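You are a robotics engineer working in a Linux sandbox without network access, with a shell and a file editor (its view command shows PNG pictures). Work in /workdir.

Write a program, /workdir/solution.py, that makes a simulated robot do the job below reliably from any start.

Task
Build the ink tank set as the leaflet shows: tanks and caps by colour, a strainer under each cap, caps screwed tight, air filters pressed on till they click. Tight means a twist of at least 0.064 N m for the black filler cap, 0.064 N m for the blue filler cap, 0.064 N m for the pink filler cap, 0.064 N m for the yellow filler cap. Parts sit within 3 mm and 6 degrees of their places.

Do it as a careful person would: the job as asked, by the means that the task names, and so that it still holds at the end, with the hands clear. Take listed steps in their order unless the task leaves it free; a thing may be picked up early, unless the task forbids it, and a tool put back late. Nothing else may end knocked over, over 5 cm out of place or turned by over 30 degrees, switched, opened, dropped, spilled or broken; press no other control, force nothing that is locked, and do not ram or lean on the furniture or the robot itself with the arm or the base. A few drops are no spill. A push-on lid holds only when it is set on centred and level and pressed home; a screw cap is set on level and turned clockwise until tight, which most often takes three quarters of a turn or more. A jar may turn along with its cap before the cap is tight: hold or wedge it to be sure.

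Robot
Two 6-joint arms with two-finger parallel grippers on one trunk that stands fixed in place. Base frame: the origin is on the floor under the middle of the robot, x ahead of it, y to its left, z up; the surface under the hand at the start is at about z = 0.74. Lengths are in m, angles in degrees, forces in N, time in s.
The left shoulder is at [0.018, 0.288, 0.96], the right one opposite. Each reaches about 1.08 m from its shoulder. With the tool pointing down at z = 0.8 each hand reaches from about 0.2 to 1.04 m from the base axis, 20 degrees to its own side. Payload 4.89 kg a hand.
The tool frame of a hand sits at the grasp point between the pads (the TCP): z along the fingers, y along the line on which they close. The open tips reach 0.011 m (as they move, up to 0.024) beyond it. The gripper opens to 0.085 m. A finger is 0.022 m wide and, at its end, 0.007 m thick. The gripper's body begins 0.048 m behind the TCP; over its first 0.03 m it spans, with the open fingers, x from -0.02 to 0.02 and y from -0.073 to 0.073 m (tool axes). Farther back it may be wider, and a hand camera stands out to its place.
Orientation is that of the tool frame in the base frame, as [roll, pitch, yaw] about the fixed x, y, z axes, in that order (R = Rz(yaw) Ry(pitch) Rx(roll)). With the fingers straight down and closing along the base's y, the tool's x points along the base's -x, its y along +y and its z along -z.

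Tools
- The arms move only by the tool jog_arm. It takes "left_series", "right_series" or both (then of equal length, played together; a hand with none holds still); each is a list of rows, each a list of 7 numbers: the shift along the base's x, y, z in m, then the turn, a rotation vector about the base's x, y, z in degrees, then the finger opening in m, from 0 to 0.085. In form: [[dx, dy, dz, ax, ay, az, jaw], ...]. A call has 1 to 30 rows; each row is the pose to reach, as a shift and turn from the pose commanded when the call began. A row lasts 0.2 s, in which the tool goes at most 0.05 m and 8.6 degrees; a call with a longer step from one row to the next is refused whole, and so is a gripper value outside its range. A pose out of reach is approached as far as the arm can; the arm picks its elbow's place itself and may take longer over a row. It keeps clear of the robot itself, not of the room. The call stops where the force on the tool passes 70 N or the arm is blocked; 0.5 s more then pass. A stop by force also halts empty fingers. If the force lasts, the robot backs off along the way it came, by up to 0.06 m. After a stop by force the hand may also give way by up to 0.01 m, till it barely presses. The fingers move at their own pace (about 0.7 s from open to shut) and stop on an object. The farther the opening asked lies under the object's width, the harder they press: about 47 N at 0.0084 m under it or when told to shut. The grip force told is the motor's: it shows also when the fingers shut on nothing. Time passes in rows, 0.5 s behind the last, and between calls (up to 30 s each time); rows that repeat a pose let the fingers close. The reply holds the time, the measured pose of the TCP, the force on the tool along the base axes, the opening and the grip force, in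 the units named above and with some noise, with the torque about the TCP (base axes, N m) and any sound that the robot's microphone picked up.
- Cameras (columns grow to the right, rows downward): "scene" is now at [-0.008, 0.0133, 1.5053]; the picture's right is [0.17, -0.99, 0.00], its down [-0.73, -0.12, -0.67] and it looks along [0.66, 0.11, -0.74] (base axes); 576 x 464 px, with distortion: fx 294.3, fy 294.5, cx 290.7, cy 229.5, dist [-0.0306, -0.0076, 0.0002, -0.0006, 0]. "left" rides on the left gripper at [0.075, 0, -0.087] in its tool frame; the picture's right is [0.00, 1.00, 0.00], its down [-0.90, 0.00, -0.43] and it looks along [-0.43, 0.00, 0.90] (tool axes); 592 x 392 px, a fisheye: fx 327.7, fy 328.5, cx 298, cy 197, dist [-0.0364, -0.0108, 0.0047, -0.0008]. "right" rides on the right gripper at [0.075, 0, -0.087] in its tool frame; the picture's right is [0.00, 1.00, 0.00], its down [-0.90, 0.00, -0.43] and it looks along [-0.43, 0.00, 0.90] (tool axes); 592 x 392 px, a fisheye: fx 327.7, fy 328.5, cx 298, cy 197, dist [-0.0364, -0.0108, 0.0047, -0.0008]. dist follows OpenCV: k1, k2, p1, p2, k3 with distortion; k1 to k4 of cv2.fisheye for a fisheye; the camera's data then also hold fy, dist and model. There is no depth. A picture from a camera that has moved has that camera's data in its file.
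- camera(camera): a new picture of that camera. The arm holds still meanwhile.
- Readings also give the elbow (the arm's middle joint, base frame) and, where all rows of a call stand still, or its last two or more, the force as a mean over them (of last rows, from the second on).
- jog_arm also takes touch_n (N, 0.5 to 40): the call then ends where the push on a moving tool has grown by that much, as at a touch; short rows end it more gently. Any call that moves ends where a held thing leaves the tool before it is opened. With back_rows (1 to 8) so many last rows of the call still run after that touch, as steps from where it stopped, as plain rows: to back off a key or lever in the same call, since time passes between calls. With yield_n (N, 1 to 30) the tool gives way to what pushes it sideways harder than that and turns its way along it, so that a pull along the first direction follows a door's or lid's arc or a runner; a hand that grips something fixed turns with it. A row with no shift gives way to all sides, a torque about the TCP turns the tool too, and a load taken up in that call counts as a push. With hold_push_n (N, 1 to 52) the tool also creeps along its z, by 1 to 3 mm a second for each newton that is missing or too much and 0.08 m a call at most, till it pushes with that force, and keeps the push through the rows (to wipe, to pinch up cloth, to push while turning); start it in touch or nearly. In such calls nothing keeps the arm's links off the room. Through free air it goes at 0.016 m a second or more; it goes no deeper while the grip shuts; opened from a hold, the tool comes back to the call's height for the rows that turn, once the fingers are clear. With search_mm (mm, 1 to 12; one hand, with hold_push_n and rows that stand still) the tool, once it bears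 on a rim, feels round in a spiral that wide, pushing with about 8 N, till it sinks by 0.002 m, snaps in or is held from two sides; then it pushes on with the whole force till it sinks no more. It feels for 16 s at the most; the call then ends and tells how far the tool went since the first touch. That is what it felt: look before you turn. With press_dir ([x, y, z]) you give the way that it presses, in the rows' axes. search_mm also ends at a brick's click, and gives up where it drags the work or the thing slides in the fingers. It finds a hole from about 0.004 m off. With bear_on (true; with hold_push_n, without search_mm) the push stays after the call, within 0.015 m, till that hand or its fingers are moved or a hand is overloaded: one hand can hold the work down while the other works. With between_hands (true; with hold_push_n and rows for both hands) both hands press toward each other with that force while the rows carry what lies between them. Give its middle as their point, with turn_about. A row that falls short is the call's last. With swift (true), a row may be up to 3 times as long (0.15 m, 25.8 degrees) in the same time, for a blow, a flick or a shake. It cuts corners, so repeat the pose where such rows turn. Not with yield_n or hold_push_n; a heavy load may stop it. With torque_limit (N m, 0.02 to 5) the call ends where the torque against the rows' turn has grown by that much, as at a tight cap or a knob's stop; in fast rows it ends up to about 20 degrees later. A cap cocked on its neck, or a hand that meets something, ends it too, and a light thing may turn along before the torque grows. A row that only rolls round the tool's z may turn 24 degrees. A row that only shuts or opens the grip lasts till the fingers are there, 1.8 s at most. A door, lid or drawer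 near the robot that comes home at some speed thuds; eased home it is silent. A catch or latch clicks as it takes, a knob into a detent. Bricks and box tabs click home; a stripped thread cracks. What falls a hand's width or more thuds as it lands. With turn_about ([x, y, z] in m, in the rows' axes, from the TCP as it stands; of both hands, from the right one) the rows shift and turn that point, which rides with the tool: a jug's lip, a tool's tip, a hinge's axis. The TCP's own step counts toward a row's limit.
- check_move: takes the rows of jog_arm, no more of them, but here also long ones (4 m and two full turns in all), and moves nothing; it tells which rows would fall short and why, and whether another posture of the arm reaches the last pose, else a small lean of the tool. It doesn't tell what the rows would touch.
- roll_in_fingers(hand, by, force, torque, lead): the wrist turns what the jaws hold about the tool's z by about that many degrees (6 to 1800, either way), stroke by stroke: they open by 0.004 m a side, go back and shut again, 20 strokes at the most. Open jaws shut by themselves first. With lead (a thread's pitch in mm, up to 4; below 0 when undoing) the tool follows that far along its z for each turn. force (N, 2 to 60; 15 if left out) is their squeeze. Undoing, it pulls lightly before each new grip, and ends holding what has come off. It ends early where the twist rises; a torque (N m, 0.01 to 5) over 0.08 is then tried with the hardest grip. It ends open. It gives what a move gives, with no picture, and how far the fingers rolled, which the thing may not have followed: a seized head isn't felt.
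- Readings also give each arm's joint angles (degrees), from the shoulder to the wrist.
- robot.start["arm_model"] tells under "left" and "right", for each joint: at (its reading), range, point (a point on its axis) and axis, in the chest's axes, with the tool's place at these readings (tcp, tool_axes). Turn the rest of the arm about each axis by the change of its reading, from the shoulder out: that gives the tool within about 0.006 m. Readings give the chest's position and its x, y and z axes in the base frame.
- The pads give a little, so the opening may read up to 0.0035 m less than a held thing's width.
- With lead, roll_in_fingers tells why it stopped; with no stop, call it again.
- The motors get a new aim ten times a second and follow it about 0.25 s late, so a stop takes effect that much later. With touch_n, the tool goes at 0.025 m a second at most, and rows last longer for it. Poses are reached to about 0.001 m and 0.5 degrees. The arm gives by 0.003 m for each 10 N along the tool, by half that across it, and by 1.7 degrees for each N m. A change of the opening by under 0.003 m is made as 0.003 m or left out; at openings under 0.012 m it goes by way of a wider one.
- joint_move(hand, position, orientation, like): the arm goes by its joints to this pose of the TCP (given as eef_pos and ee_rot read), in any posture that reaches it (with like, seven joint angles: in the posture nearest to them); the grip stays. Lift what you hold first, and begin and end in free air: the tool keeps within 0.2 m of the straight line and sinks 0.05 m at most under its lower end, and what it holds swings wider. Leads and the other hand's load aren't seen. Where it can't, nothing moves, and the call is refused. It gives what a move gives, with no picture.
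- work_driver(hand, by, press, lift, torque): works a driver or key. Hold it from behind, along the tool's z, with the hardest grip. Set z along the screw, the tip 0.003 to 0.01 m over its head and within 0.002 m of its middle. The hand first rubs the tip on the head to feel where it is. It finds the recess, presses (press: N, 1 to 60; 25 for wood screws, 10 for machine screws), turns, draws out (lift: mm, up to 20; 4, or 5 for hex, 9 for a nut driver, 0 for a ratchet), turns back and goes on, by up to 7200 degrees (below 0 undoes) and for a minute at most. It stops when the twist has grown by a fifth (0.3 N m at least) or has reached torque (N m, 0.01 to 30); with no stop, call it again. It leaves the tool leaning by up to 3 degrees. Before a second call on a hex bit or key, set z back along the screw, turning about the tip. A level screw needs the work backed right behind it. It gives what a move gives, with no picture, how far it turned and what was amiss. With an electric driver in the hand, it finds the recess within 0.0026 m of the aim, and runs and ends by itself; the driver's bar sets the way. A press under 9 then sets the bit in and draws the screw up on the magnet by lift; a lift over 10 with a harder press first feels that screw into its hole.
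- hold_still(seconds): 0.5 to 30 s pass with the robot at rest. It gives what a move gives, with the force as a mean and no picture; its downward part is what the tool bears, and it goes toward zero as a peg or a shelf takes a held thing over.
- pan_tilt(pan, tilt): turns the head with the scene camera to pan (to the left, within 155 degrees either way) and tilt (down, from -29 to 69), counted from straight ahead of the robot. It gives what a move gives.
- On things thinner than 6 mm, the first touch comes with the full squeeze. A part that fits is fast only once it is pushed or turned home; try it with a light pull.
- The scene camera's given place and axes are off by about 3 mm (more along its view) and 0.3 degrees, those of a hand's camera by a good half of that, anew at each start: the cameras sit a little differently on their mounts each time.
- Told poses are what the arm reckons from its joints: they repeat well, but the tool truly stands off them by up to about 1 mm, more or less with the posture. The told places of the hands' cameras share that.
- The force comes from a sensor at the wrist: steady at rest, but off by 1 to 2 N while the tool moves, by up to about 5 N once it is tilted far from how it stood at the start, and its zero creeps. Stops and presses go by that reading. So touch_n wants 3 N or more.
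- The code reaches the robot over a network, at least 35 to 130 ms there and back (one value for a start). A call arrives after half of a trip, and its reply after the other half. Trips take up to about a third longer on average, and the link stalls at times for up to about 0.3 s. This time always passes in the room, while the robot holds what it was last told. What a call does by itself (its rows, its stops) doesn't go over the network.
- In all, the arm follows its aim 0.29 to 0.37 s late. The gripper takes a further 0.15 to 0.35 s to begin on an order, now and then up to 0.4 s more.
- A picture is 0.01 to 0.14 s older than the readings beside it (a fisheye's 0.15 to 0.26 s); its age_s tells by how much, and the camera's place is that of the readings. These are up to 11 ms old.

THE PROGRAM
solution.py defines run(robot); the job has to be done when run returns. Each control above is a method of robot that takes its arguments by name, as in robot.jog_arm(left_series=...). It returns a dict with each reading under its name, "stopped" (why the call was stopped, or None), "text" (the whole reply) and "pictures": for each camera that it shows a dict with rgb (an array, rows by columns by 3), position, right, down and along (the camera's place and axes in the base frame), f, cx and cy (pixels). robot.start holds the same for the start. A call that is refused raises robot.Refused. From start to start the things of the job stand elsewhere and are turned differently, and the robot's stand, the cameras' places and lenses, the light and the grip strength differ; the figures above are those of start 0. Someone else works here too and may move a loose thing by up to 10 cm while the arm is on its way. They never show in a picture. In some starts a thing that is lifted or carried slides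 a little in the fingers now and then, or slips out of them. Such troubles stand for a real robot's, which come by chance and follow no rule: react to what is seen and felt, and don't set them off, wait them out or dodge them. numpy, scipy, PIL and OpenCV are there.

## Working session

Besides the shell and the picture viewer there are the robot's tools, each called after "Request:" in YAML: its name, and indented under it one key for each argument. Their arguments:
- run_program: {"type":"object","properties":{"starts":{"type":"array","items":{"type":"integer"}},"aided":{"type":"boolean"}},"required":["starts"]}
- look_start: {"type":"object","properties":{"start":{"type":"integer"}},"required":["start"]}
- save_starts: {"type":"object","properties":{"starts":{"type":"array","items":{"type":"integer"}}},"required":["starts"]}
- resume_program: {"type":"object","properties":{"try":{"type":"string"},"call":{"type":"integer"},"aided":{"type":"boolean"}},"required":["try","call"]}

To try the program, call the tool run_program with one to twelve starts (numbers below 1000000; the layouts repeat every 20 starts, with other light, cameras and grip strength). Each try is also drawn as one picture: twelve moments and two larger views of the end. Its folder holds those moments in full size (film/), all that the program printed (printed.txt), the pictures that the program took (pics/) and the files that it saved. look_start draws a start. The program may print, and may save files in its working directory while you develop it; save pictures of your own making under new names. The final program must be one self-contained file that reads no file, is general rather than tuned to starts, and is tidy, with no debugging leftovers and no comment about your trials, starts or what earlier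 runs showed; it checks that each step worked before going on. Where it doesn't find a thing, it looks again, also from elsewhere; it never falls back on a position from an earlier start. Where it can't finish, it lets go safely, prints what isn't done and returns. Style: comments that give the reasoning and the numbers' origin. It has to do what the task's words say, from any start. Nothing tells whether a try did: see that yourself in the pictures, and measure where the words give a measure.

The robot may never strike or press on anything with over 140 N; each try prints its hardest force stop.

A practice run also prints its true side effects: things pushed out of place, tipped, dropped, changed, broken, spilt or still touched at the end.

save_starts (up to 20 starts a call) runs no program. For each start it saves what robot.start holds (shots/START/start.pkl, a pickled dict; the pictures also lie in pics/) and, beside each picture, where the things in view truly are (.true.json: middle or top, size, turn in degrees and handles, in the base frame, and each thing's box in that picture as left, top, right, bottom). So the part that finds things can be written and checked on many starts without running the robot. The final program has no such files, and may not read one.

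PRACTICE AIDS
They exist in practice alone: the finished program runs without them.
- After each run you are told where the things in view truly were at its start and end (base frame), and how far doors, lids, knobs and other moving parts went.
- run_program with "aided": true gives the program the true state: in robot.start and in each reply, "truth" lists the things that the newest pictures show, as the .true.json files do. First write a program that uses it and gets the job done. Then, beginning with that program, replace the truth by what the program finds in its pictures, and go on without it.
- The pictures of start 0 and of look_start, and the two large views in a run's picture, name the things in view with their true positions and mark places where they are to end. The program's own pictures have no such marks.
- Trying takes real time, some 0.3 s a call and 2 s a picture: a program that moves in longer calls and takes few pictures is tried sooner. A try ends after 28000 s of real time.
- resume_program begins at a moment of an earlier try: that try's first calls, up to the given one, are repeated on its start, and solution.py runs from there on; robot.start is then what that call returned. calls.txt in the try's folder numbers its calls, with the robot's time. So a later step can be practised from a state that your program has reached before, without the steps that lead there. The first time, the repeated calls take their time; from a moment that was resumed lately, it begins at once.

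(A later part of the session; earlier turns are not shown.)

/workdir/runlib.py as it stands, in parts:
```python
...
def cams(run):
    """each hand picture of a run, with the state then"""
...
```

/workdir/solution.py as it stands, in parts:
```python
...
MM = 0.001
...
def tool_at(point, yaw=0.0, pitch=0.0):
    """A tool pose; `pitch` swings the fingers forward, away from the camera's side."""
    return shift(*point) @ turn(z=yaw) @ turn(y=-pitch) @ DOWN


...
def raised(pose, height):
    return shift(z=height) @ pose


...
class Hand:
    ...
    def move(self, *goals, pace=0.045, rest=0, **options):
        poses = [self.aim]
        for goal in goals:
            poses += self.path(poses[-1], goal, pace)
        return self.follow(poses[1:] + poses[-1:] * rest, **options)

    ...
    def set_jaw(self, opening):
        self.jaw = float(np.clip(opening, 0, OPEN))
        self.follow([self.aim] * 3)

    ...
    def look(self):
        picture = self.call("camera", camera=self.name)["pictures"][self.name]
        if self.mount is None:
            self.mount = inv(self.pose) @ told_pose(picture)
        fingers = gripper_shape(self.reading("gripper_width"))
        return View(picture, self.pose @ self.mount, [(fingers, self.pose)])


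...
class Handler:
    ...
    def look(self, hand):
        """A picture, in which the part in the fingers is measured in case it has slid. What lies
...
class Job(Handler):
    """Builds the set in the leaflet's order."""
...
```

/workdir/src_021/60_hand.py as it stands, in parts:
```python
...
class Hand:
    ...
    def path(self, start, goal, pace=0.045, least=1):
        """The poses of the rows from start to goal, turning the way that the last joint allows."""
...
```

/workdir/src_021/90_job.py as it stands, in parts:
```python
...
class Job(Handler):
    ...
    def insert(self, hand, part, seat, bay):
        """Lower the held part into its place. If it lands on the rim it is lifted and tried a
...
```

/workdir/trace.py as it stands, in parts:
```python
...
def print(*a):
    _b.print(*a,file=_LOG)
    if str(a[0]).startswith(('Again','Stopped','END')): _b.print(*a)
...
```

```bash
cd /workdir && sed -n 835,965p runs/021_start74/printed.txt | grep -v "fit fit_in_fingers<look" | cut -c1-200
```

```text
    fit inspect 0.99/75 [-0.4  -0.22  0.42  0.03 -0.06  0.  ] (691.6 223.9 824.4) y147.8 l0.1
>> install ['air filter', 3] cpu 116
>> find ['air filter'] cpu 116
  #541 r1872 t1129 l travel<find<fetch n12  -> (779.2 168.8 999.4) y-9.1 l14.9 F[-0.7  0.7 -1.1] Tz0.040 w85.1/85.0 g0 
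  #542 l cam look<look<find r1873
>> locate [''] cpu 116
    at air filter (707.0 170.6 748.6) y14.4 l90.0
>> relocate ['air filter'] cpu 118
>> push_clear ['air filter'] cpu 119
  #543 r1902 t1151 l travel<push_clear<relocate n18  -> (685.2 182.1 896.9) y-140.1 l25.2 F[-0.8  0.1  0.4] Tz-0.060 w0.0/0.0 g38 
  #544 r1907 t1157 l travel<push_clear<relocate n27 {'touch_n': 6} -> (685.6 181.6 768.7) y-140.0 l25.2 F[-0.7  0.4 -0.2] Tz-0.080 w0.0/0.0 g38 
  #545 r1913 t1163 l push_clear<relocate<fetch n26 {'touch_n': 6} -> (750.2 105.1 769.1) y-140.0 l25.0 F[-1.   0.6  0.2] Tz-0.110 w0.0/0.0 g37 
  #546 r1914 t1164 l push_clear<relocate<fetch n1  -> (747.3 108.4 768.5) y-140.1 l25.0 F[-0.9 -0.3 -0.1] Tz-0.050 w0.0/0.0 g38 
  #547 r1915 t1166 l rise<push_clear<relocate n6  -> (747.5 108.1 894.4) y-140.1 l24.9 F[-0.8  0.1 -0.4] Tz-0.090 w0.0/0.0 g38 
>> find ['air filter'] cpu 133
  #548 r1919 t1172 l travel<find<fetch n19  -> (771.8 94.1 999.9) y-14.8 l15.1 F[-0.4  0.3 -0.8] Tz0.030 w84.8/85.0 g0 
  #549 l cam look<look<find r1919
>> locate [''] cpu 133
    at air filter (750.5 78.7 748.6) y-149.4 l90.0
>> relocate ['air filter'] cpu 135
>> pick ['air filter', ''] cpu 137
  #550 r1927 t1180 l travel<pick<relocate n17  -> (469.8 600.1 1080.5) y-0.1 l0.1 F[-0.5 -0.4 -0.7] Tz0.010 w84.8/85.0 g0 
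  #551 r1930 t1185 r travel<pick<relocate n22  -> (761.2 86.4 892.7) y31.4 l0.1 F[0.9 1.2 1. ] Tz-0.010 w29.1/29.2 g0 
  #552 r1933 t1190 r travel<pick<relocate n22 {'touch_n': 6} -> (761.5 85.6 791.1) y31.4 l0.2 F[0.8 0.8 0.8] Tz0.020 w29.1/29.2 g0 
  #553 r cam look<pick<relocate r1934
    fit confirm<sight<pick 0.95/65 [ 0.04  0.51 -1.72 -0.2   0.    0.  ] (748.8 78.3 748.6) y-149.1 l90.0
  #554 r1934 t1191 r pick<relocate<fetch n1  -> (760.6 85.7 791.0) y31.4 l0.3 F[1.  0.8 0.8] Tz0.010 w29.1/29.2 g0 
  #555 r1936 t1193 r pick<relocate<fetch n7 {'touch_n': 5} -> (760.0 85.7 766.1) y31.4 l0.2 F[0.5 1.2 1.2] Tz0.010 w29.1/29.2 g0 
  #556 r1938 t1196 r set_jaw<pick<relocate n3  -> (760.1 85.6 766.1) y31.4 l0.2 F[0.2 0.4 1. ] Tz0.010 w17.3/10.2 g29 
  #557 r cam look<pick<relocate r1939
    fit fit_in_fingers<pick<relocate 0.51/43 [-0.13 -0.17  0.23  0.   -0.05 -0.  ] (748.9 78.6 748.7) y31.5 l90.0
  #558 r1940 t1197 r pick<relocate<fetch n2  -> (760.1 85.4 786.9) y31.4 l0.2 F[0.8 0.5 0. ] Tz-0.010 w17.3/10.2 g28 
    held (13.1 -0.2 17.6) [ 0.1 89.8  0.1] ref (13.2 -0.2 17.4) [ 0.1 89.8  0.1]
>> set_down ['right'] cpu 137
  #559 r1946 t1202 r set_down<relocate<fetch n17  -> (681.6 81.3 821.1) y-57.3 l0.2 F[0.6 0.3 0.3] Tz0.010 w17.3/10.2 g29 
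  #560 r cam look<look<set_down r1947
    SLIDE air filter (13.1 -0.2 17.6) [ 0.1 89.8  0.1] -> (12.5 -0.2 18.5) [ 0.1 90.7  0.1]
  #561 r1949 t1204 r travel<set_down<relocate n3  -> (664.5 107.5 808.5) y-57.7 l0.9 F[1.1 0.3 0.7] Tz0.000 w17.3/10.2 g28 
  #562 r1952 t1206 r travel<set_down<relocate n8 {'touch_n': 6} -> (664.4 107.4 777.4) y-57.7 l0.9 F[0.4 0.4 0.8] Tz0.010 w17.3/10.2 g28 
  #563 r1955 t1210 r set_down<relocate<fetch n16 {'touch_n': 4} -> (664.8 107.5 765.9) y-57.7 l0.9 F[0.9 0.6 1.8] Tz0.020 w17.3/10.2 g29 ['stopped in row 13 (right han']
  #564 r1956 t1211 r set_jaw<let_go<set_down n3  -> (664.8 107.5 765.9) y-57.7 l0.9 F[1.1 0.5 1.1] Tz0.020 w29.6/29.3 g0 
  #565 r1958 t1213 r rise<set_down<relocate n6  -> (664.8 107.0 892.3) y-57.7 l0.9 F[ 0.5 -0.1  0.4] Tz-0.010 w29.6/29.3 g0 
>> relocate ['air filter'] cpu 139
>> pick ['air filter', ''] cpu 139
  #566 r1962 t1220 r travel<pick<relocate n24  -> (670.4 98.3 896.4) y122.5 l35.0 F[ 0.9  2.8 -0.6] Tz0.170 w29.6/29.2 g0 
  #567 r1965 t1225 r travel<pick<relocate n22 {'touch_n': 6} -> (670.7 98.2 793.1) y122.5 l35.0 F[ 0.6  2.8 -0.3] Tz0.160 w29.6/29.2 g0 
  #568 r cam look<pick<relocate r1966
    fit confirm<sight<pick 0.95/80 [ 0.08 -2.06  4.58 -0.18  0.    0.  ] (658.7 113.0 748.5) y-150.4 l90.0
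  #569 r1967 t1226 r pick<relocate<fetch n1  -> (671.7 93.2 793.2) y122.5 l35.0 F[ 0.3  2.2 -0.1] Tz0.090 w29.6/29.2 g0 
  #570 r1968 t1228 r pick<relocate<fetch n7 {'touch_n': 5} -> (672.1 93.0 767.9) y122.5 l35.0 F[ 0.4  2.5 -0.6] Tz0.120 w29.6/29.2 g0 
  #571 r1970 t1230 r set_jaw<pick<relocate n3  -> (672.0 93.0 767.8) y122.5 l35.0 F[ 0.5  2.4 -0.4] Tz0.120 w17.3/10.2 g30 
  #572 r cam look<pick<relocate r1970
    fit fit_in_fingers<pick<relocate 0.87/55 [ 0.56  0.25 -0.46 -0.03  0.18  0.  ] (659.0 113.8 748.0) y150.9 l90.2
  #573 r1972 t1231 r pick<relocate<fetch n2  -> (671.8 92.9 787.7) y122.5 l35.0 F[ 0.2  2.1 -1.2] Tz0.070 w17.3/10.2 g30 
    held (-7.7 -0.2 29.0) [  83.1   -0.2 -159.6] ref (-8.7 -0.2 30.3) [  83.4   -0.3 -159.5]
>> set_down ['right'] cpu 139
  #574 r1980 t1238 r set_down<relocate<fetch n30  -> (678.2 87.3 907.6) y-57.6 l55.1 F[ 0.   3.4 -1. ] Tz0.180 w17.3/10.2 g31 
  #575 r1981 t1239 r set_down<relocate<fetch n1  -> (678.1 87.4 907.4) y-57.6 l55.1 F[ 0.2  3.3 -1.3] Tz0.210 w17.3/10.2 g30 
  #576 r cam look<look<set_down r1982
  #577 r1984 t1241 r travel<set_down<relocate n5  -> (668.5 102.3 909.8) y-57.6 l55.1 F[ 1.2  2.6 -1.9] Tz0.240 w17.3/10.2 g30 
  #578 r1990 t1248 r travel<set_down<relocate n29 {'touch_n': 6} -> (668.3 102.3 772.7) y-57.5 l54.9 F[ 1.3  3.4 -1.5] Tz0.310 w17.3/10.2 g30 
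  #579 r1992 t1250 r set_down<relocate<fetch n15 {'touch_n': 4} -> (668.1 102.1 767.3) y-57.4 l55.0 F[ 0.7  3.  -0.2] Tz0.200 w17.3/10.2 g30 ['stopped in row 8 (right hand']
  #580 r1994 t1252 r set_jaw<let_go<set_down n3  -> (668.1 102.1 767.3) y-57.4 l54.9 F[ 0.6  3.2 -1.2] Tz0.210 w28.8/29.3 g0 
  #581 r1995 t1253 r rise<set_down<relocate n5  -> (668.6 102.0 891.1) y-57.5 l54.9 F[ 0.4  3.  -1.6] Tz0.180 w28.8/29.3 g0 
Again, since the air filter can't be brought into reach
>> free_hands [] cpu 140
>> pick ['air filter', ''] cpu 140
  #582 r1999 t1259 r travel<pick<fetch n21  -> (469.7 -600.3 1080.4) y-0.1 l0.0 F[0.9 0.4 0.3] Tz0.000 w28.8/29.3 g0 
  #583 r2001 t1263 l travel<pick<fetch n15  -> (658.1 117.0 893.4) y-12.7 l0.2 F[ 0.3  0.8 -0.6] Tz0.000 w29.6/29.2 g0 
  #584 r2004 t1268 l travel<pick<fetch n22 {'touch_n': 6} -> (657.7 117.8 793.0) y-12.7 l0.1 F[-0.4  0.8 -0.9] Tz0.050 w29.6/29.2 g0 
  #585 l cam look<pick<fetch r2005
    fit confirm<sight<pick 1.00/79 [ 0.02  0.34 -0.02 -0.01  0.01  0.  ] (657.7 117.8 740.0) y122.4 l0.0
  #586 r2006 t1269 l pick<fetch n1  -> (657.8 117.8 793.2) y-12.7 l0.1 F[-0.4  0.9 -0.8] Tz0.050 w29.6/29.2 g0 
  #587 r2007 t1271 l pick<fetch n6 {'touch_n': 5} -> (658.0 117.5 772.0) y-12.7 l0.1 F[-0.4  0.5 -0.8] Tz0.020 w29.6/29.2 g0 
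  #588 r2009 t1274 l set_jaw<pick<fetch n3  -> (657.9 117.5 772.0) y-12.7 l0.1 F[-0.2  0.2 -0.7] Tz0.020 w17.3/10.2 g29 
  #589 l cam look<pick<fetch r2010
    fit fit_in_fingers<pick<fetch 0.90/68 [ 1.07  0.45 -0.76 -0.05 -0.69 -0.  ] (658.8 117.8 739.2) y-12.7 l0.7
  #590 r2011 t1275 l pick<fetch n2  -> (657.8 117.5 791.2) y-12.7 l0.1 F[-0.2  0.5 -1.2] Tz0.010 w17.3/10.2 g28 
    held (-0.1 0.4 32.0) [ 0.1  0.1 -0. ] ref (-0.7 0.4 32.8) [ 0.1 -0.6 -0. ]
>> insert ['left', 'air filter', '', 3] cpu 141
  #591 r2015 t1279 l travel<view_set<insert n14  -> (649.6 254.0 900.2) y57.5 l0.3 F[-0.5  0.3 -0.4] Tz0.000 w17.3/10.2 g28 
  #592 l cam look<look<view_set r2016
    fit confirm<sight<view_set 0.82/839 [ 0.03 -0.54  0.11 -0.05 -0.04 -0.14] (723.6 225.7 740.1) y147.6 l0.1
    fit insert 0.95/20 [ 0.98  0.32 -0.    0.    0.    0.  ] (656.7 267.7 748.0) y147.6 l0.0
  #593 r2018 t1280 l travel<insert n2  -> (647.3 252.2 898.8) y57.5 l0.3 F[-0.4  0.5 -0.9] Tz0.000 w17.3/10.2 g28 
  #594 r2021 t1283 l travel<insert n8 {'touch_n': 6} -> (647.2 252.1 867.0) y57.5 l0.3 F[-0.1 -0.1  0.4] Tz0.020 w17.3/10.2 g29 
  #595 r2030 t1286 l insert n13 {'touch_n': 4} -> (647.2 251.8 857.0) y57.5 l0.3 F[-0.3  0.7  0.4] Tz0.030 w17.3/10.2 g29 ['stopped in row 13 (left hand']
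  #596 r2035 t1288 l set_jaw<let_go<insert n3  -> (647.2 251.8 857.1) y57.5 l0.3 F[-0.3  0.4 -0.3] Tz0.030 w29.1/29.3 g0 
  #597 r2035 t1289 l rise<insert n2  -> (647.1 252.0 891.7) y57.5 l0.3 F[-0.8  1.1 -0.4] Tz0.000 w29.1/29.3 g0 
>> feel ['left', '', ''] cpu 141
  #598 r2036 t1290 l travel<feel<click n2  -> (647.0 252.7 893.9) y57.5 l0.3 F[ 0.1  0.5 -0.6] Tz0.020 w0.0/0.0 g36 
  #599 r2038 t1292 l travel<feel<click n5 {'touch_n': 6} -> (647.0 252.9 878.2) y57.5 l0.2 F[-0.7  0.5  0.2] Tz0.030 w0.0/0.0 g36 
  #600 r2043 t1295 l feel<click n15 {'touch_n': 4} -> (647.4 252.2 868.3) y57.5 l0.3 F[-0.5  0.8  0.7] Tz0.030 w0.0/0.0 g38 ['stopped in row 13 (left hand']
  #601 r2050 t1296 l feel<click n5 {'hold_push_n': 18} -> (647.4 252.2 867.8) y57.5 l0.5 F[-1.8 -0.4 17.1] Tz0.030 w0.0/0.0 g38 
  #602 r2057 t1298 l feel<click n5 {'hold_push_n': 28} -> (648.1 252.0 867.2) y58.0 l0.4 F[-2.3 -0.2 27.2] Tz0.020 w0.0/0.0 g38 
  #603 r2065 t1300 l feel<click n5 {'hold_push_n': 38} -> (647.9 251.3 866.4) y58.1 l0.7 F[-2.3 -0.2 38.9] Tz0.060 w0.0/0.0 g38 ['heard: snap']
  #604 r2069 t1301 l rise<feel<click n2  -> (645.5 252.2 885.6) y58.0 l0.1 F[-0.3  0.3 -1.3] Tz0.020 w0.0/0.0 g36 
  #605 r2070 t1302 l rise<feel<click n1  -> (647.9 251.9 893.0) y58.0 l0.1 F[-0.1  0.6 -1.1] Tz0.010 w0.0/0.0 g36 
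    height -1.6
>> inspect ['left', 'air filter'] cpu 141
  #606 r2071 t1304 l travel<view_set<inspect n4  -> (658.0 270.0 892.2) y57.5 l0.1 F[-0.9  0.5 -0.5] Tz0.020 w0.0/0.0 g36 
  #607 l cam look<look<view_set r2072
    fit confirm<sight<view_set 0.76/964 [ 0.12  0.57 -0.01  0.09 -0.19  0.05] (723.2 225.3 740.0) y147.7 l0.2
    fit inspect 0.99/76 [-0.45 -0.23  0.29 -0.04  0.06  0.  ] (646.9 251.8 824.3) y147.7 l0.1
>> free_hands [] cpu 142
  #608 r2076 t1308 l withdraw n12  -> (470.1 600.8 1080.9) y-0.1 l0.2 F[-0.4  0.3 -0.9] Tz-0.010 w0.0/0.0 g36 
  #609 r2077 t1309 r withdraw n2  -> (469.9 -600.1 1080.4) y-0.1 l0.1 F[0.7 0.1 0.1] Tz0.000 w28.8/29.3 g0 
END real 2077 cpu 142 calls 609
```

```bash
cd /workdir && cat x1.py; sed -n 116,121p runs/021_start69/calls.txt | cut -c1-200; cat > x2.py <<'EOF'

def run(robot):
    job=Job(robot); h=job.left
    h.jaw=0.067
    for z in (761.6,761.0,760.4,759.8,759.0,758.0):
        tool=tool_at([0.7636,0.4169,z*MM],-89.1)
        h.move(raised(tool,0.012)); h.move(tool,pace=0.004,rest=1)
        print('Z',z)
        h.set_jaw(0.049)
        h.move(raised(tool,0.012),pace=0.004,rest=2)
        h.look()
        h.move(raised(tool,0.0015),pace=0.004)
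        h.set_jaw(0.067)
EOF
cat src/*.py trace.py x2.py > solution.py
```

```text
_s0=Job.steps
Job.steps=lambda self: list(_s0(self))[:2]
116 270.6 s jog_arm
117 270.7 s camera
118 271.8 s jog_arm
119 273.4 s jog_arm
120 279.6 s jog_arm
121 280.5 s jog_arm
```

Request:
resume_program:
  try: "021_start69"
  call: 118

```text
start 69: the program ran to its end; ended at 332 s after 42 calls; force stops 0; side effects: none; picture: runs/022_start69/film.png
truly, at the start (base frame, m): tank holder middle [0.639, 0.114, 0.754], turned -4.0 degrees; black ink tank middle [0.542, 0.486, 0.786], turned -120.0 degrees; ink strainer middle [0.629, -0.039, 0.752], turned -82.0 degrees; blue ink tank middle [0.547, 0.238, 0.786], turned -139.0 degrees; ink strainer middle [0.738, -0.133, 0.753], turned -14.0 degrees; pink ink tank middle [0.662, 0.605, 0.786], turned -171.0 degrees; ink strainer middle [0.802, -0.135, 0.752], turned -10.0 degrees; yellow ink tank middle [0.596, 0.344, 0.786], turned -109.0 degrees; ink strainer middle [0.804, -0.264, 0.752], turned 31.0 degrees; tank cover plate middle [0.832, 0.421, 0.754], turned -89.0 degrees; black filler cap middle [0.539, -0.067, 0.752], turned 77.0 degrees; air filter middle [0.5, 0.094, 0.75], turned -117.0 degrees; blue filler cap middle [0.594, -0.31, 0.752], turned 155.0 degrees; air filter middle [0.612, -0.116, 0.75], turned 72.0 degrees; pink filler cap middle [0.505, -0.136, 0.752], turned 154.0 degrees; air filter middle [0.659, -0.174, 0.75], turned -66.0 degrees
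truly, at the end (base frame, m): tank holder middle [0.639, 0.114, 0.754], turned -4.0 degrees; black ink tank middle [0.562, 0.128, 0.794], turned -5.0 degrees; ink strainer middle [0.629, -0.039, 0.752], turned -82.0 degrees; blue ink tank middle [0.613, 0.125, 0.794], turned -4.0 degrees; ink strainer middle [0.738, -0.133, 0.753], turned -14.0 degrees; pink ink tank middle [0.665, 0.121, 0.794], turned -4.0 degrees; ink strainer middle [0.802, -0.135, 0.752], turned -10.0 degrees; yellow ink tank middle [0.717, 0.118, 0.794], turned -4.0 degrees; ink strainer middle [0.804, -0.264, 0.752], turned 31.0 degrees; tank cover plate middle [0.762, 0.417, 0.742], turned -90.0 degrees; black filler cap middle [0.539, -0.067, 0.752], turned 77.0 degrees; air filter middle [0.5, 0.094, 0.75], turned -117.0 degrees; blue filler cap middle [0.594, -0.31, 0.752], turned 155.0 degrees; air filter middle [0.612, -0.116, 0.75], turned 72.0 degrees; pink filler cap middle [0.505, -0.136, 0.752], turned 154.0 degrees; air filter middle [0.659, -0.174, 0.75], turned -66.0 degrees
```

```bash
cd /workdir && cut -c1-220 runs/022_start69/log.txt; ls runs/022_start69/pics
```

```text
  #1 r200 t273 l  n1  -> (762.7 416.5 773.7) y-88.8 l0.4 F[0.3 0.2 0.3] Tz0.000 w67.2/67.0 g0 
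  #2 r201 t275 l  n5  -> (763.5 416.8 761.7) y-88.7 l0.4 F[-0.4 -0.1  0.5] Tz0.000 w67.2/67.0 g0 
Z 761.6
  #3 r205 t277 l set_jaw n3  -> (763.8 416.5 765.9) y-88.8 l0.3 F[-1.3 -0.2  8.5] Tz-0.020 w49.7/49.0 g1 
  #4 r207 t278 l  n5  -> (763.6 417.4 772.4) y-89.1 l0.1 F[-0.1  0.1  0.1] Tz-0.020 w49.3/49.0 g0 
  #5 l cam look r208
  #6 r209 t280 l  n3  -> (763.4 417.3 766.0) y-89.1 l0.1 F[-1.9  0.1  6.2] Tz0.010 w49.7/49.0 g1 
  #7 r211 t282 l set_jaw n3  -> (763.4 417.3 766.2) y-89.1 l0.1 F[-0.3  0.1  0.6] Tz-0.010 w67.2/67.0 g0 
  #8 r212 t283 l  n1  -> (763.5 417.1 769.6) y-89.1 l0.1 F[-0.5  0.   0.2] Tz0.000 w67.2/67.0 g0 
  #9 r213 t285 l  n4  -> (763.6 417.2 760.9) y-89.1 l0.1 F[-0.7  0.3  2.1] Tz0.000 w67.2/67.0 g0 
Z 761.0
  #10 r216 t287 l set_jaw n3  -> (764.2 416.9 766.0) y-89.1 l0.0 F[-1.1  0.   9.9] Tz-0.030 w48.3/49.0 g2 
  #11 r218 t288 l  n5  -> (763.1 416.9 770.7) y-89.1 l0.2 F[-0.6 -0.1  0. ] Tz-0.010 w47.6/49.0 g0 
  #12 l cam look r219
  #13 r221 t290 l  n3  -> (763.5 417.1 766.4) y-89.1 l0.0 F[-1.1  0.   6.4] Tz0.000 w47.9/49.0 g1 
  #14 r223 t292 l set_jaw n3  -> (763.6 417.1 765.9) y-89.1 l0.0 F[-0.1  0.1  0.4] Tz0.000 w66.8/67.0 g0 
  #15 r223 t293 l  n1  -> (763.6 417.0 769.5) y-89.1 l0.0 F[-0.5  0.   0. ] Tz-0.020 w66.8/67.0 g0 
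  #16 r225 t295 l  n4  -> (763.5 417.1 761.1) y-89.1 l0.1 F[-0.3 -0.1  2.5] Tz-0.020 w66.8/67.0 g0 
Z 760.4
  #17 r228 t297 l set_jaw n3  -> (763.6 416.8 765.7) y-89.1 l0.0 F[-2.3  0.2 10.8] Tz0.000 w49.7/49.0 g3 
  #18 r230 t298 l  n5  -> (763.2 416.7 770.1) y-89.1 l0.1 F[-0.1  0.4 -0.2] Tz-0.020 w48.6/49.0 g0 
  #19 l cam look r230
  #20 r232 t300 l  n3  -> (763.6 416.7 765.9) y-89.1 l0.1 F[-2.1  0.   7.6] Tz0.010 w49.3/49.0 g1 
  #21 r234 t302 l set_jaw n3  -> (763.6 416.7 766.2) y-89.1 l0.0 F[-0.5  0.   0.3] Tz-0.010 w66.8/67.0 g0 
  #22 r234 t303 l  n1  -> (763.4 416.9 767.2) y-89.1 l0.0 F[0.  0.  0.2] Tz0.000 w66.8/67.0 g0 
  #23 r235 t305 l  n3  -> (763.4 416.7 761.1) y-89.1 l0.2 F[-1.   0.2  3. ] Tz0.000 w66.8/67.0 g0 
Z 759.8
  #24 r238 t307 l set_jaw n3  -> (763.9 417.0 766.5) y-89.1 l0.1 F[-4.  -0.1 13.8] Tz-0.030 w46.9/49.0 g4 
  #25 r240 t308 l  n5  -> (763.3 416.6 769.6) y-89.1 l0.0 F[-0.3  0.1 -0.1] Tz-0.010 w48.6/49.0 g0 ['stopped in row 4 (left hand): the held thing left the tool; the commanded pose is now the measured one']
  #26 l cam look r241
  #27 r242 t309 l  n3  -> (763.5 416.6 765.6) y-89.1 l0.0 F[-2.4  0.2  9.9] Tz-0.040 w49.7/49.0 g2 
  #28 r245 t312 l set_jaw n3  -> (763.5 416.7 765.1) y-89.1 l0.0 F[-0.3 -0.1  0.3] Tz-0.010 w67.2/67.0 g0 
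  #29 r245 t313 l  n1  -> (763.7 416.8 767.2) y-89.1 l0.0 F[-0.3  0.1  0. ] Tz-0.020 w67.2/67.0 g0 
  #30 r246 t314 l  n4  -> (763.9 416.4 760.7) y-89.1 l0.2 F[-0.6  0.1  3.6] Tz0.000 w67.2/67.0 g1 
Z 759.0
  #31 r249 t316 l set_jaw n3  -> (764.5 417.5 766.2) y-89.2 l0.1 F[-2.2 -0.1 15.8] Tz-0.020 w46.9/49.0 g3 
  #32 r251 t317 l  n5  -> (763.4 417.2 768.1) y-89.2 l0.1 F[-0.2  0.3  0.3] Tz-0.030 w49.7/49.0 g1 ['stopped in row 5 (left hand): the held thing left the tool; the commanded pose is now the measured one']
  #33 l cam look r252
  #34 r253 t319 l  n2  -> (763.2 417.2 765.9) y-89.2 l0.1 F[-1.9 -0.1  8.6] Tz-0.030 w49.7/49.0 g2 
  #35 r255 t321 l set_jaw n3  -> (763.5 417.1 765.1) y-89.2 l0.1 F[-0.1  0.   0.2] Tz0.000 w67.2/67.0 g0 
  #36 r256 t322 l  n1  -> (763.4 417.1 765.1) y-89.2 l0.1 F[-0.1  0.   0.1] Tz-0.010 w67.2/67.0 g0 
  #37 r257 t323 l  n3  -> (763.8 417.1 760.3) y-89.2 l0.5 F[-0.4  0.1  4.9] Tz0.000 w67.5/67.0 g1 
Z 758.0
  #38 r259 t325 l set_jaw n3  -> (764.0 417.2 766.3) y-89.2 l0.0 F[-1.8  0.5 15.6] Tz-0.030 w47.3/49.0 g4 
  #39 r262 t327 l  n5  -> (763.1 417.0 766.6) y-89.2 l0.1 F[-0.3  0.6  0. ] Tz-0.020 w49.3/49.0 g0 ['stopped in row 5 (left hand): the held thing left the tool; the commanded pose is now the measured one']
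  #40 l cam look r263
  #41 r265 t329 l  n2  -> (764.6 417.2 764.1) y-89.2 l0.2 F[-2.9  0.  12.3] Tz-0.060 w58.1/49.0 g5 
  #42 r268 t332 l set_jaw n3  -> (764.2 416.9 766.1) y-89.3 l0.4 F[-0.2  0.3  0.2] Tz-0.020 w67.2/67.0 g0 
152_left.json
152_left.png
159_left.json
159_left.png
167_left.json
167_left.png
174_left.json
174_left.png
182_left.json
182_left.png
190_left.json
190_left.png
```

View /workdir/runs/022_start69/pics/152_left.png

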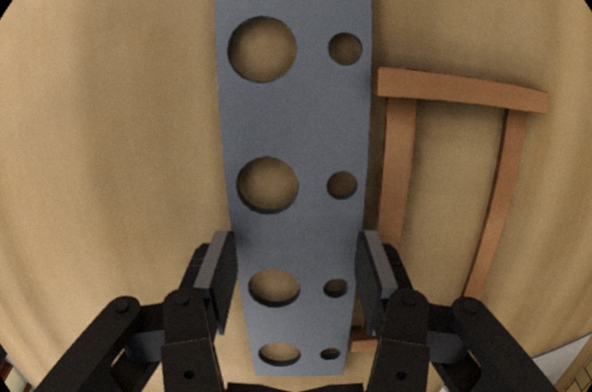

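```bash
cd /workdir && ls runs/021_start69/pics | tr '\n' ' '; ls runs/021_start74/pics | tr '\n' ' ' | fold -w 200 | tail -8; cat mont.py; cat runlib.py; cat t_why.py
```

```text
000_left.json 000_left.png 000_right.json 000_right.png 000_scene.json 000_scene.png 004_right.json 004_right.png 005_scene.json 005_scene.png 007_right.json 007_right.png 010_right.json 010_right.png 014_left.json 014_left.png 016_left.json 016_left.png 019_left.json 019_left.png 021_left.json 021_left.png 024_left.json 024_left.png 027_left.json 027_left.png 030_left.json 030_left.png 034_left.json 034_left.png 038_left.json 038_left.png 043_left.json 043_left.png 048_left.json 048_left.png 058_left.json 058_left.png 061_left.json 061_left.png 066_left.json 066_left.png 070_left.json 070_left.png 079_left.json 079_left.png 084_left.json 084_left.png 089_left.json 089_left.png 093_left.json 093_left.png 101_left.json 101_left.png 105_left.json 105_left.png 109_left.json 109_left.png 113_left.json 113_left.png 121_left.json 121_left.png 123_left.json 123_left.png 127_left.json 127_left.png 131_left.json 131_left.png 138_left.json 138_left.png 140_left.json 140_left.png 144_left.json 144_left.png 153_left.json 153_left.png 156_left.json 156_left.png 165_left.json 165_left.png 169_left.json 169_left.png 177_left.json 177_left.png 181_left.json 181_left.png 189_left.json 189_left.png 193_left.json 193_left.png 201_left.json 201_left.png 205_left.json 205_left.png 213_left.json 213_left.png 216_left.json 216_left.png ght.json 267_right.png 278_left.json 278_left.png 282_left.json 282_left.png 286_left.json 286_left.png 293_left.json 293_left.png 296_left.json 296_left.png 300_left.json 300_left.png 304_left.json 3
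04_left.png 339_left.json 339_left.png 342_left.json 342_left.png 346_left.json 346_left.png 349_left.json 349_left.png 386_left.json 386_left.png 389_left.json 389_left.png 393_left.json 393_left.png
 396_left.json 396_left.png 433_left.json 433_left.png 436_left.json 436_left.png 440_left.json 440_left.png 444_left.json 444_left.png 477_left.json 477_left.png 480_left.json 480_left.png 484_left.j
son 484_left.png 487_left.json 487_left.png 500_left.json 500_left.png 503_left.json 503_left.png 507_left.json 507_left.png 510_left.json 510_left.png 525_left.json 525_left.png 528_left.json 528_lef
t.png 532_left.json 532_left.png 535_left.json 535_left.png 551_left.json 551_left.png 556_right.json 556_right.png 560_right.json 560_right.png 563_right.json 563_right.png 573_left.json 573_left.png
 577_left.json 577_left.png 580_left.json 580_left.png 594_left.json 594_left.png 596_left.json 596_left.png 604_left.json 604_left.png 608_right.json 608_right.png 612_right.json 612_right.png 615_ri
ght.json 615_right.png 624_right.json 624_right.png 628_right.json 628_right.png 632_right.json 632_right.png 641_left.json 641_left.png 645_left.json 645_left.png 649_left.json 649_left.png 664_left.
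json 664_left.png import sys, cv2, numpy as np
def mont(files, out, cols=2, scale=1.0):
    ims=[cv2.imread(f) for f in files]
    ims=[cv2.resize(i,None,fx=scale,fy=scale,interpolation=cv2.INTER_CUBIC) for i in ims]
    h=max(i.shape[0] for i in ims); w=max(i.shape[1] for i in ims)
    rows=(len(ims)+cols-1)//cols
    M=np.zeros((rows*h,cols*w,3),np.uint8)
    for k,i in enumerate(ims):
        r,c=divmod(k,cols); M[r*h:r*h+i.shape[0],c*w:c*w+i.shape[1]]=i
        cv2.putText(M,files[k][-28:],(c*w+3,r*h+14),0,0.45,(0,255,255),1)
    cv2.imwrite(out,M)
if __name__=='__main__':
    mont(sys.argv[4:],sys.argv[1],int(sys.argv[2]),float(sys.argv[3]))
from dev import *
import re
def num(s): return [float(x) for x in re.findall(r'-?\d+\.?\d*(?:e-?\d+)?',s)]
def H4(s):
    v=num(s); p=turn(*v[3:6])@DOWN; p[:3,3]=np.array(v[:3])*MM; return p
def mkpart(name):
    w=name.split()
    return make_plate() if 'plate' in name else make_filter() if 'filter' in name else make_strainer() if 'strainer' in name else make_cap(w[0]) if 'cap' in name else make_tank(w[0])
def cams(run):
    """each hand picture of a run, with the state then"""
    L=open(f'{run}/printed.txt').read().split('\n'); files=[f for f in sorted(glob.glob(f'{run}/pics/*.png'),key=lambda f:int(f.split('/')[-1].split('_')[0])) if not f.split('/')[-1].startswith('000') and 'scene' not in f]
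    out=[]; part=None; w=85; mounts={}; ref=held=None; h='l'
    for i,l in enumerate(L):
        m=re.match(r">> (pick|insert|inspect) \[(.*)\]",l)
        if m: part=[x for x in re.findall(r"'([^']*)'",m[2]) if x and x not in('left','right')][0]
        m=re.search(r' w([\d.]+)/',l)
        if m: w=float(m[1])
        if l.startswith('    mount'): M=np.eye(4); M[:3]=np.reshape(num(l),(3,4)); mounts[h]=M
        if l.startswith('    held'): held,ref=[H4(x) for x in l.split('ref')]
        if ' cam ' in l:
            fits=[]; j=i+1; h=l.split()[1]
            while j<len(L) and L[j].startswith(('    fit','    SLIDE')): fits.append(L[j]); j+=1
            out.append(dict(n=int(l.split()[0][1:]),hand=h,who=l.split()[3],file=files[len(out)],fits=fits,part=part,w=w,line=i+1,mount=mounts.get(h,CAM),ref=ref,held=held,loaded=any('fit_in_fingers' in f for f in fits)))
    for a,b in zip(out,out[1:]):
        if a['loaded'] and 'pick' in a['who']: a['ref'],a['held']=b['ref'],b['held']
    return out
def rv(c):
    p=load(c['file']); tool=told_pose(p)@inv(CAM); v=View(p,tool@c['mount'],[(gripper_shape(c['w']*MM),tool)]); v.tool=tool; return v
from runlib import *
import pickle,types,sys
def bench_from(run):
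    b=Bench(); L=[l for l in open(run+'/printed.txt').read().split('\n') if l.startswith('    at ')][:len(b.parts)]
    for p,l in zip(b.parts,L):
        if 'None' in l: continue
        v=num(l); q=standing(np.array(v[:2])*MM,v[3],v[2]*MM)
        b.put(p,q@turn(x=-30) if p is b.leaflet else q); b.seen_at.append(q[:2,3])
    return b
start=pickle.load(open('shots/0/start.pkl','rb'))
if __name__=='__main__':
  for s,k in ((36,0),(39,0),(40,0),(42,0),(44,0),(35,1),(43,1)):
    j=Job(types.SimpleNamespace(start=start)); b=j.bench=bench_from('runs/015_start%d'%s); p=b.tanks[k]; h=j.left
    goal=b.holder.pose@shift(BAYS[k]*MM,0,8*MM)
    print(s,P3(p.pose))
    for g in grips_on(p,h,[0]):
        t=p.pose@g.tool; u=raised(goal@g.tool,.02)
        print('   yaw %.0f pick roll %.0f room %.0f | goal roll %.0f room %.0f'%(tool_yaw(g.tool),h.roll(t),room_for(b,h,t,g.width,p)*1000,h.roll(u),room_for(b,h,u,g.width,p,b.holder)*1000))
```

```bash
cd /workdir && for f in runs/01[2-9]_*/printed.txt runs/021_*/printed.txt; do grep -B2 "slipped out" $f | grep -v "^--" | grep -E "^  #|Again" | cut -c1-150 | sed "s|^|$(echo $f | cut -c6-16) |"; done | tail -70
```

```text
014_start31   #121 r359 t276 l pick<fetch n5  -> (701.9 688.9 860.1) y-14.0 l0.3 F[ 0.4 -0.2 -0.6] Tz-0.010 w50.0/50.0 g0 ['stopped in row 5 (left hand): the held
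014_start31 Again, since the pink tank slipped out of the fingers
014_start31   #134 r375 t298 l travel<view_set<insert n26  -> (694.6 652.4 933.7) y2.3 l0.2 F[-0.1  0.3 -0.1] Tz0.000 w50.4/50.0 g0 ['heard: thud', 'stopped in ro
014_start31 Again, since the pink tank slipped out of the fingers
014_start31   #207 r492 t440 l travel<set_down<relocate n5  -> (451.4 290.5 892.6) y0.4 l44.9 F[-0.8  0.5  0. ] Tz0.040 w50.0/50.0 g0 ['stopped in row 5 (left han
014_start31 Again, since the pink tank slipped out of the fingers
015_start40   #50 r414 t111 l travel<view_set<insert n28  -> (774.8 243.5 934.3) y-35.1 l0.2 F[-0.1 -0.2  1. ] Tz-0.010 w48.8/50.0 g0 ['heard: thud', 'stopped in 
015_start40 Again, since the black tank slipped out of the fingers
015_start40   #213 r682 t388 l travel<view_set<insert n17  -> (796.7 232.0 933.9) y12.5 l0.2 F[0.3 0.9 0.2] Tz0.010 w48.8/50.0 g0 ['heard: thud', 'stopped in row 
015_start40 Again, since the black tank slipped out of the fingers
015_start40   #258 r745 t481 l travel<view_set<insert n26  -> (625.6 357.6 935.0) y46.5 l0.2 F[-0.4  1.1  0.7] Tz0.020 w48.8/50.0 g0 ['heard: thud, thud', 'stoppe
015_start40 Again, since the blue tank slipped out of the fingers
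015_start41   #92 r477 t207 l travel<set_down<relocate n19  -> (433.2 252.3 938.2) y37.0 l0.1 F[-0.2 -0.1  0.6] Tz0.010 w29.1/30.0 g0 ['heard: thud', 'stopped in 
015_start41 Again, since the pink tank slipped out of the fingers
018_start48   #52 r435 t114 l travel<view_set<insert n25  -> (635.5 224.8 896.4) y-19.1 l0.2 F[-0.1  0.5  0. ] Tz-0.010 w49.5/50.0 g0 ['stopped in row 10 (left ha
018_start48 Again, since the blue tank slipped out of the fingers
018_start51   #35 r392 t84 l travel<view_set<insert n20  -> (683.9 572.6 841.6) y-12.7 l0.4 F[0.3 0.  0. ] Tz-0.020 w48.8/50.0 g0 ['stopped in row 5 (left hand): 
018_start51 Again, since the black tank slipped out of the fingers
019_start55   #159 r716 t331 l travel<view_set<insert n14  -> (813.6 127.9 892.6) y-57.5 l0.2 F[-0.5 -0.1 -0.3] Tz0.020 w15.7/16.0 g0 ['stopped in row 8 (left han
019_start55 Again, since the strainer slipped out of the fingers
019_start55   #481 r1617 t996 l travel<view_set<insert n15  -> (813.2 143.2 891.8) y-78.3 l0.1 F[-0.7  0.2  0.3] Tz0.020 w10.4/10.2 g0 ['stopped in row 12 (left h
019_start55 Again, since the air filter slipped out of the fingers
019_start58   #105 r594 t232 l travel<view_set<insert n16  -> (666.0 399.5 802.0) y-78.2 l0.3 F[ 0.6  0.2 -0.1] Tz-0.010 w48.0/49.0 g0 ['stopped in row 5 (left ha
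019_start58 Again, since the cover plate slipped out of the fingers
019_start63   #35 r454 t82 l travel<view_set<insert n17  -> (689.0 447.6 908.5) y91.4 l0.2 F[-0.7  0.7 -0.3] Tz0.020 w50.4/50.0 g0 ['stopped in row 5 (left hand):
019_start63 Again, since the black tank slipped out of the fingers
021_start69   #107 r648 t250 l travel<view_set<insert n16  -> (734.8 387.5 802.6) y-61.7 l0.3 F[-0.3  0.6 -0.1] Tz-0.010 w49.3/49.0 g0 ['stopped in row 5 (left ha
021_start69 Again, since the cover plate slipped out of the fingers
021_start73   #249 r925 t481 r travel<set_down<relocate n3  -> (537.6 262.3 821.0) y45.6 l0.2 F[ 0.9 -0.2 -0.1] Tz0.010 w20.5/16.0 g23 
021_start73   #250 r926 t482 r travel<set_down<relocate n7 {'touch_n': 6} -> (537.4 262.0 805.3) y45.6 l0.1 F[ 0.2 -0.5 -0.1] Tz0.010 w15.8/16.0 g0 ['stopped in r
021_start73 Again, since the strainer slipped out of the fingers
021_start77   #248 r985 t516 l pick<fetch n2  -> (430.8 -229.6 794.5) y-44.9 l0.1 F[-0.1  0.  -0.8] Tz0.000 w28.3/22.3 g0 
021_start77 Again, since the blue cap slipped out of the fingers
021_start83   #81 r590 t171 l travel<view_set<insert n18  -> (720.2 252.7 927.9) y-105.9 l0.6 F[-0.2  0.3  0. ] Tz0.010 w50.5/50.0 g0 ['stopped in row 13 (left ha
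021_start83 Again, since the pink tank slipped out of the fingers
021_start83   #230 r895 t490 r set_down<relocate<fetch n18  -> (670.8 245.9 837.0) y38.9 l0.2 F[ 0.8  0.  -1.2] Tz0.000 w15.7/16.0 g0 ['stopped in row 17 (right h
021_start83 Again, since the strainer slipped out of the fingers
```

```bash
cd /workdir && export OMP_NUM_THREADS=1 OPENBLAS_NUM_THREADS=1; cat > /tmp/s.py <<'EOF'
import sys; sys.path.insert(0,'/workdir')
from runlib import *
C=cams('runs/021_start74')
for c in C:
    if c['n'] in (434,437): print(c['file'],*c['fits'],sep='\n')
from mont import mont
fs=[c['file'] for c in C if c['n'] in (434,437,456,459)]
ims=[cv2.resize(cv2.imread(f)[170:370,198:398],None,fx=3,fy=3,interpolation=cv2.INTER_CUBIC) for f in fs]
cv2.imwrite('v/f74.png',np.vstack([np.hstack(ims[:2]),np.hstack(ims[2:])]))
EOF
python3 /tmp/s.py; cat dev.py | head -40
```

```text
runs/021_start74/pics/484_left.png
    fit fit_in_fingers<pick<fetch 0.82/68 [ 0.55  0.45 -0.6   0.02 -0.42  0.  ] (699.1 58.4 739.4) y-15.1 l0.4
runs/021_start74/pics/487_left.png
    fit fit_in_fingers<look<view_set 0.87/68 [-0.11  0.02 -0.36 -0.05 -0.25 -0.  ] (781.5 171.1 867.5) y58.1 l0.5
    fit fit_in_fingers<look<view_set 0.77/69 [ 0.65  0.02  4.14 -0.05  1.88  0.  ] (781.9 171.7 866.0) y58.1 l1.7
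    fit fit_in_fingers<look<view_set 0.75/69 [ 1.21  0.03  9.1  -0.04  3.05  0.  ] (782.2 172.2 865.0) y58.1 l2.8
    fit fit_in_fingers<look<view_set 0.77/69 [-4.47  0.05 -3.06 -0.01  2.01  0.  ] (782.4 172.6 864.8) y58.1 l1.8
    fit fit_in_fingers<look<view_set 0.66/68 [ 3.33 -0.01  4.1  -0.03 -2.11 -0.  ] (780.2 168.9 872.0) y58.1 l2.3
    fit fit_in_fingers<look<view_set 0.75/67 [-3.31  0.   -0.08 -0.01 12.24  0.  ] (781.8 171.6 867.5) y58.1 l3.0
    fit fit_in_fingers<look<view_set 0.65/68 [-1.34  0.07  4.57 -0.01 12.7   0.  ] (782.1 172.2 866.6) y58.1 l2.5
    fit fit_in_fingers<look<view_set 0.28/67 [ 2.26 -0.05  2.06  0.01 -0.51 -0.  ] (784.4 175.6 859.1) y58.1 l15.7
    fit fit_in_fingers<look<view_set 0.23/66 [-2.15  0.09 -4.28 -0.02 -3.02  0.  ] (786.1 178.6 863.8) y58.1 l18.2
    fit fit_in_fingers<look<view_set 0.63/67 [ 0.92 -0.04  4.52  0.01  6.35 -0.  ] (780.2 168.9 873.1) y58.1 l8.9
    fit fit_in_fingers<look<view_set 0.53/72 [ 0.04  0.02  0.79  0.02 -6.25  0.  ] (779.8 168.3 869.0) y58.1 l8.5
    fit fit_in_fingers<look<view_set 0.61/72 [ 2.33  0.    4.43 -0.01 -8.32 -0.  ] (781.4 171.0 865.9) y58.1 l6.5
    fit fit_in_fingers<look<view_set 0.20/74 [ 0.99  0.22  4.8  -0.05  2.12  0.  ] (780.6 170.0 860.6) y58.1 l16.9
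    fit fit_in_fingers<look<view_set 0.75/72 [-0.38  0.03 -3.81 -0.01 -9.51 -0.  ] (782.1 172.1 864.6) y58.1 l5.3
    fit fit_in_fingers<look<view_set 0.42/72 [ 0.63 -0.02  5.22  0.   -2.82  0.  ] (777.5 164.6 873.2) y58.1 l12.0
    SLIDE air filter (-0.0 0.4 31.5) [-0. -0. -0.] -> (-1.1 0.5 34.7) [0.  5.5 0. ]
    fit confirm<sight<view_set 0.81/668 [ 0.33 -0.33 -0.16 -0.12  0.02  0.17] (723.1 225.6 739.8) y148.0 l0.1
    fit insert 0.90/20 [ 0.27  0.34 -0.    0.    0.    0.  ] (788.8 184.1 748.0) y148.0 l0.0
import glob, json, numpy as np, cv2
for f in sorted(glob.glob('/workdir/src/*.py')): exec(compile(open(f).read(),f,'exec'))
from lib import load
CAM=np.eye(4); _a=np.radians(25.46); CAM[:3,:3]=np.array([[0,1,0],[-np.cos(_a),0,-np.sin(_a)],[-np.sin(_a),0,np.cos(_a)]]).T; CAM[:3,3]=[0.075,0,-0.087]
def lv(png,mount=None,opening=0.085):
    p=load(png); v=View(p,told_pose(p) if mount is None else told_pose(p)@mount); v.told=told_pose(p)
    if v.fisheye: v.tool=v.told@inv(CAM); v.cover=[(gripper_shape(opening),v.tool)]
    return v
def draw(v,items,scale=4,crop=True,pad=14,gamma=1.0,others=()):
    im=cv2.resize((255*(np.clip(v.rgb,0,255)[:,:,::-1]/255)**gamma).astype(np.uint8),None,fx=scale,fy=scale,interpolation=cv2.INTER_CUBIC); A=[]
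    for shape,pose in items:
        P,px,n,mix=expected_edges(v,shape,pose,others); o,s=find_edges(v,px,n,mix,2); A.append(px)
        for p,oo,ss in zip(px,o,s):
            cv2.circle(im,tuple(int(round(c)) for c in (p+0.5)*scale-0.5),1,(0,255,0) if abs(oo)<1 and ss>EDGE_CONTRAST else (0,0,255),-1)
    if crop and len(np.concatenate(A)):
        A=np.concatenate(A); lo=np.maximum((A.min(0)-pad)*scale,0).astype(int); hi=((A.max(0)+pad)*scale).astype(int)
        im=im[lo[1]:hi[1],lo[0]:hi[0]]
    return im
def tile(ims,out,W=1800):
    rows=[];cur=[];w=0
    for i in ims:
        if w+i.shape[1]>W and cur: rows.append(cur);cur=[];w=0
        cur.append(i[:,:W]);w+=i.shape[1]
    rows.append(cur); H=[max(i.shape[0] for i in r) for r in rows]
    M=np.zeros((sum(H),max(sum(i.shape[1] for i in r) for r in rows),3),np.uint8);y=0
    for r,h in zip(rows,H):
        x=0
        for i in r: M[y:y+i.shape[0],x:x+i.shape[1]]=i;x+=i.shape[1]
        y+=h
    cv2.imwrite(out,M)
def P3(p): return '(%.1f %.1f %.1f) yaw %.2f lean %.2f'%(*(p[:3,3]*1000),yaw_of(p),lean_of(p))
np.set_printoptions(precision=2,suppress=True,linewidth=160)
def plane(v,pose,w,h,res=0.2,st=10):
    """picture of the plane z=0 of pose, x in w, y in h (mm)"""
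    xs=np.arange(w[0],w[1],res); ys=np.arange(h[1],h[0],-res)
    P=carry(pose,np.stack(np.broadcast_arrays(xs[None,:],ys[:,None],0.0),-1)*MM)
    im=cv2.remap(v.rgb,v.pixels(P).astype(np.float32),None,cv2.INTER_CUBIC).clip(0,255).astype(np.uint8)[:,:,::-1].copy()
    for x in np.arange(np.ceil(w[0]/st)*st,w[1],st):
        for y in np.arange(np.ceil(h[0]/st)*st,h[1],st):
            cv2.circle(im,(int((x-w[0])/res),int((h[1]-y)/res)),1,(0,0,255) if x and y else(0,255,0),-1)
```

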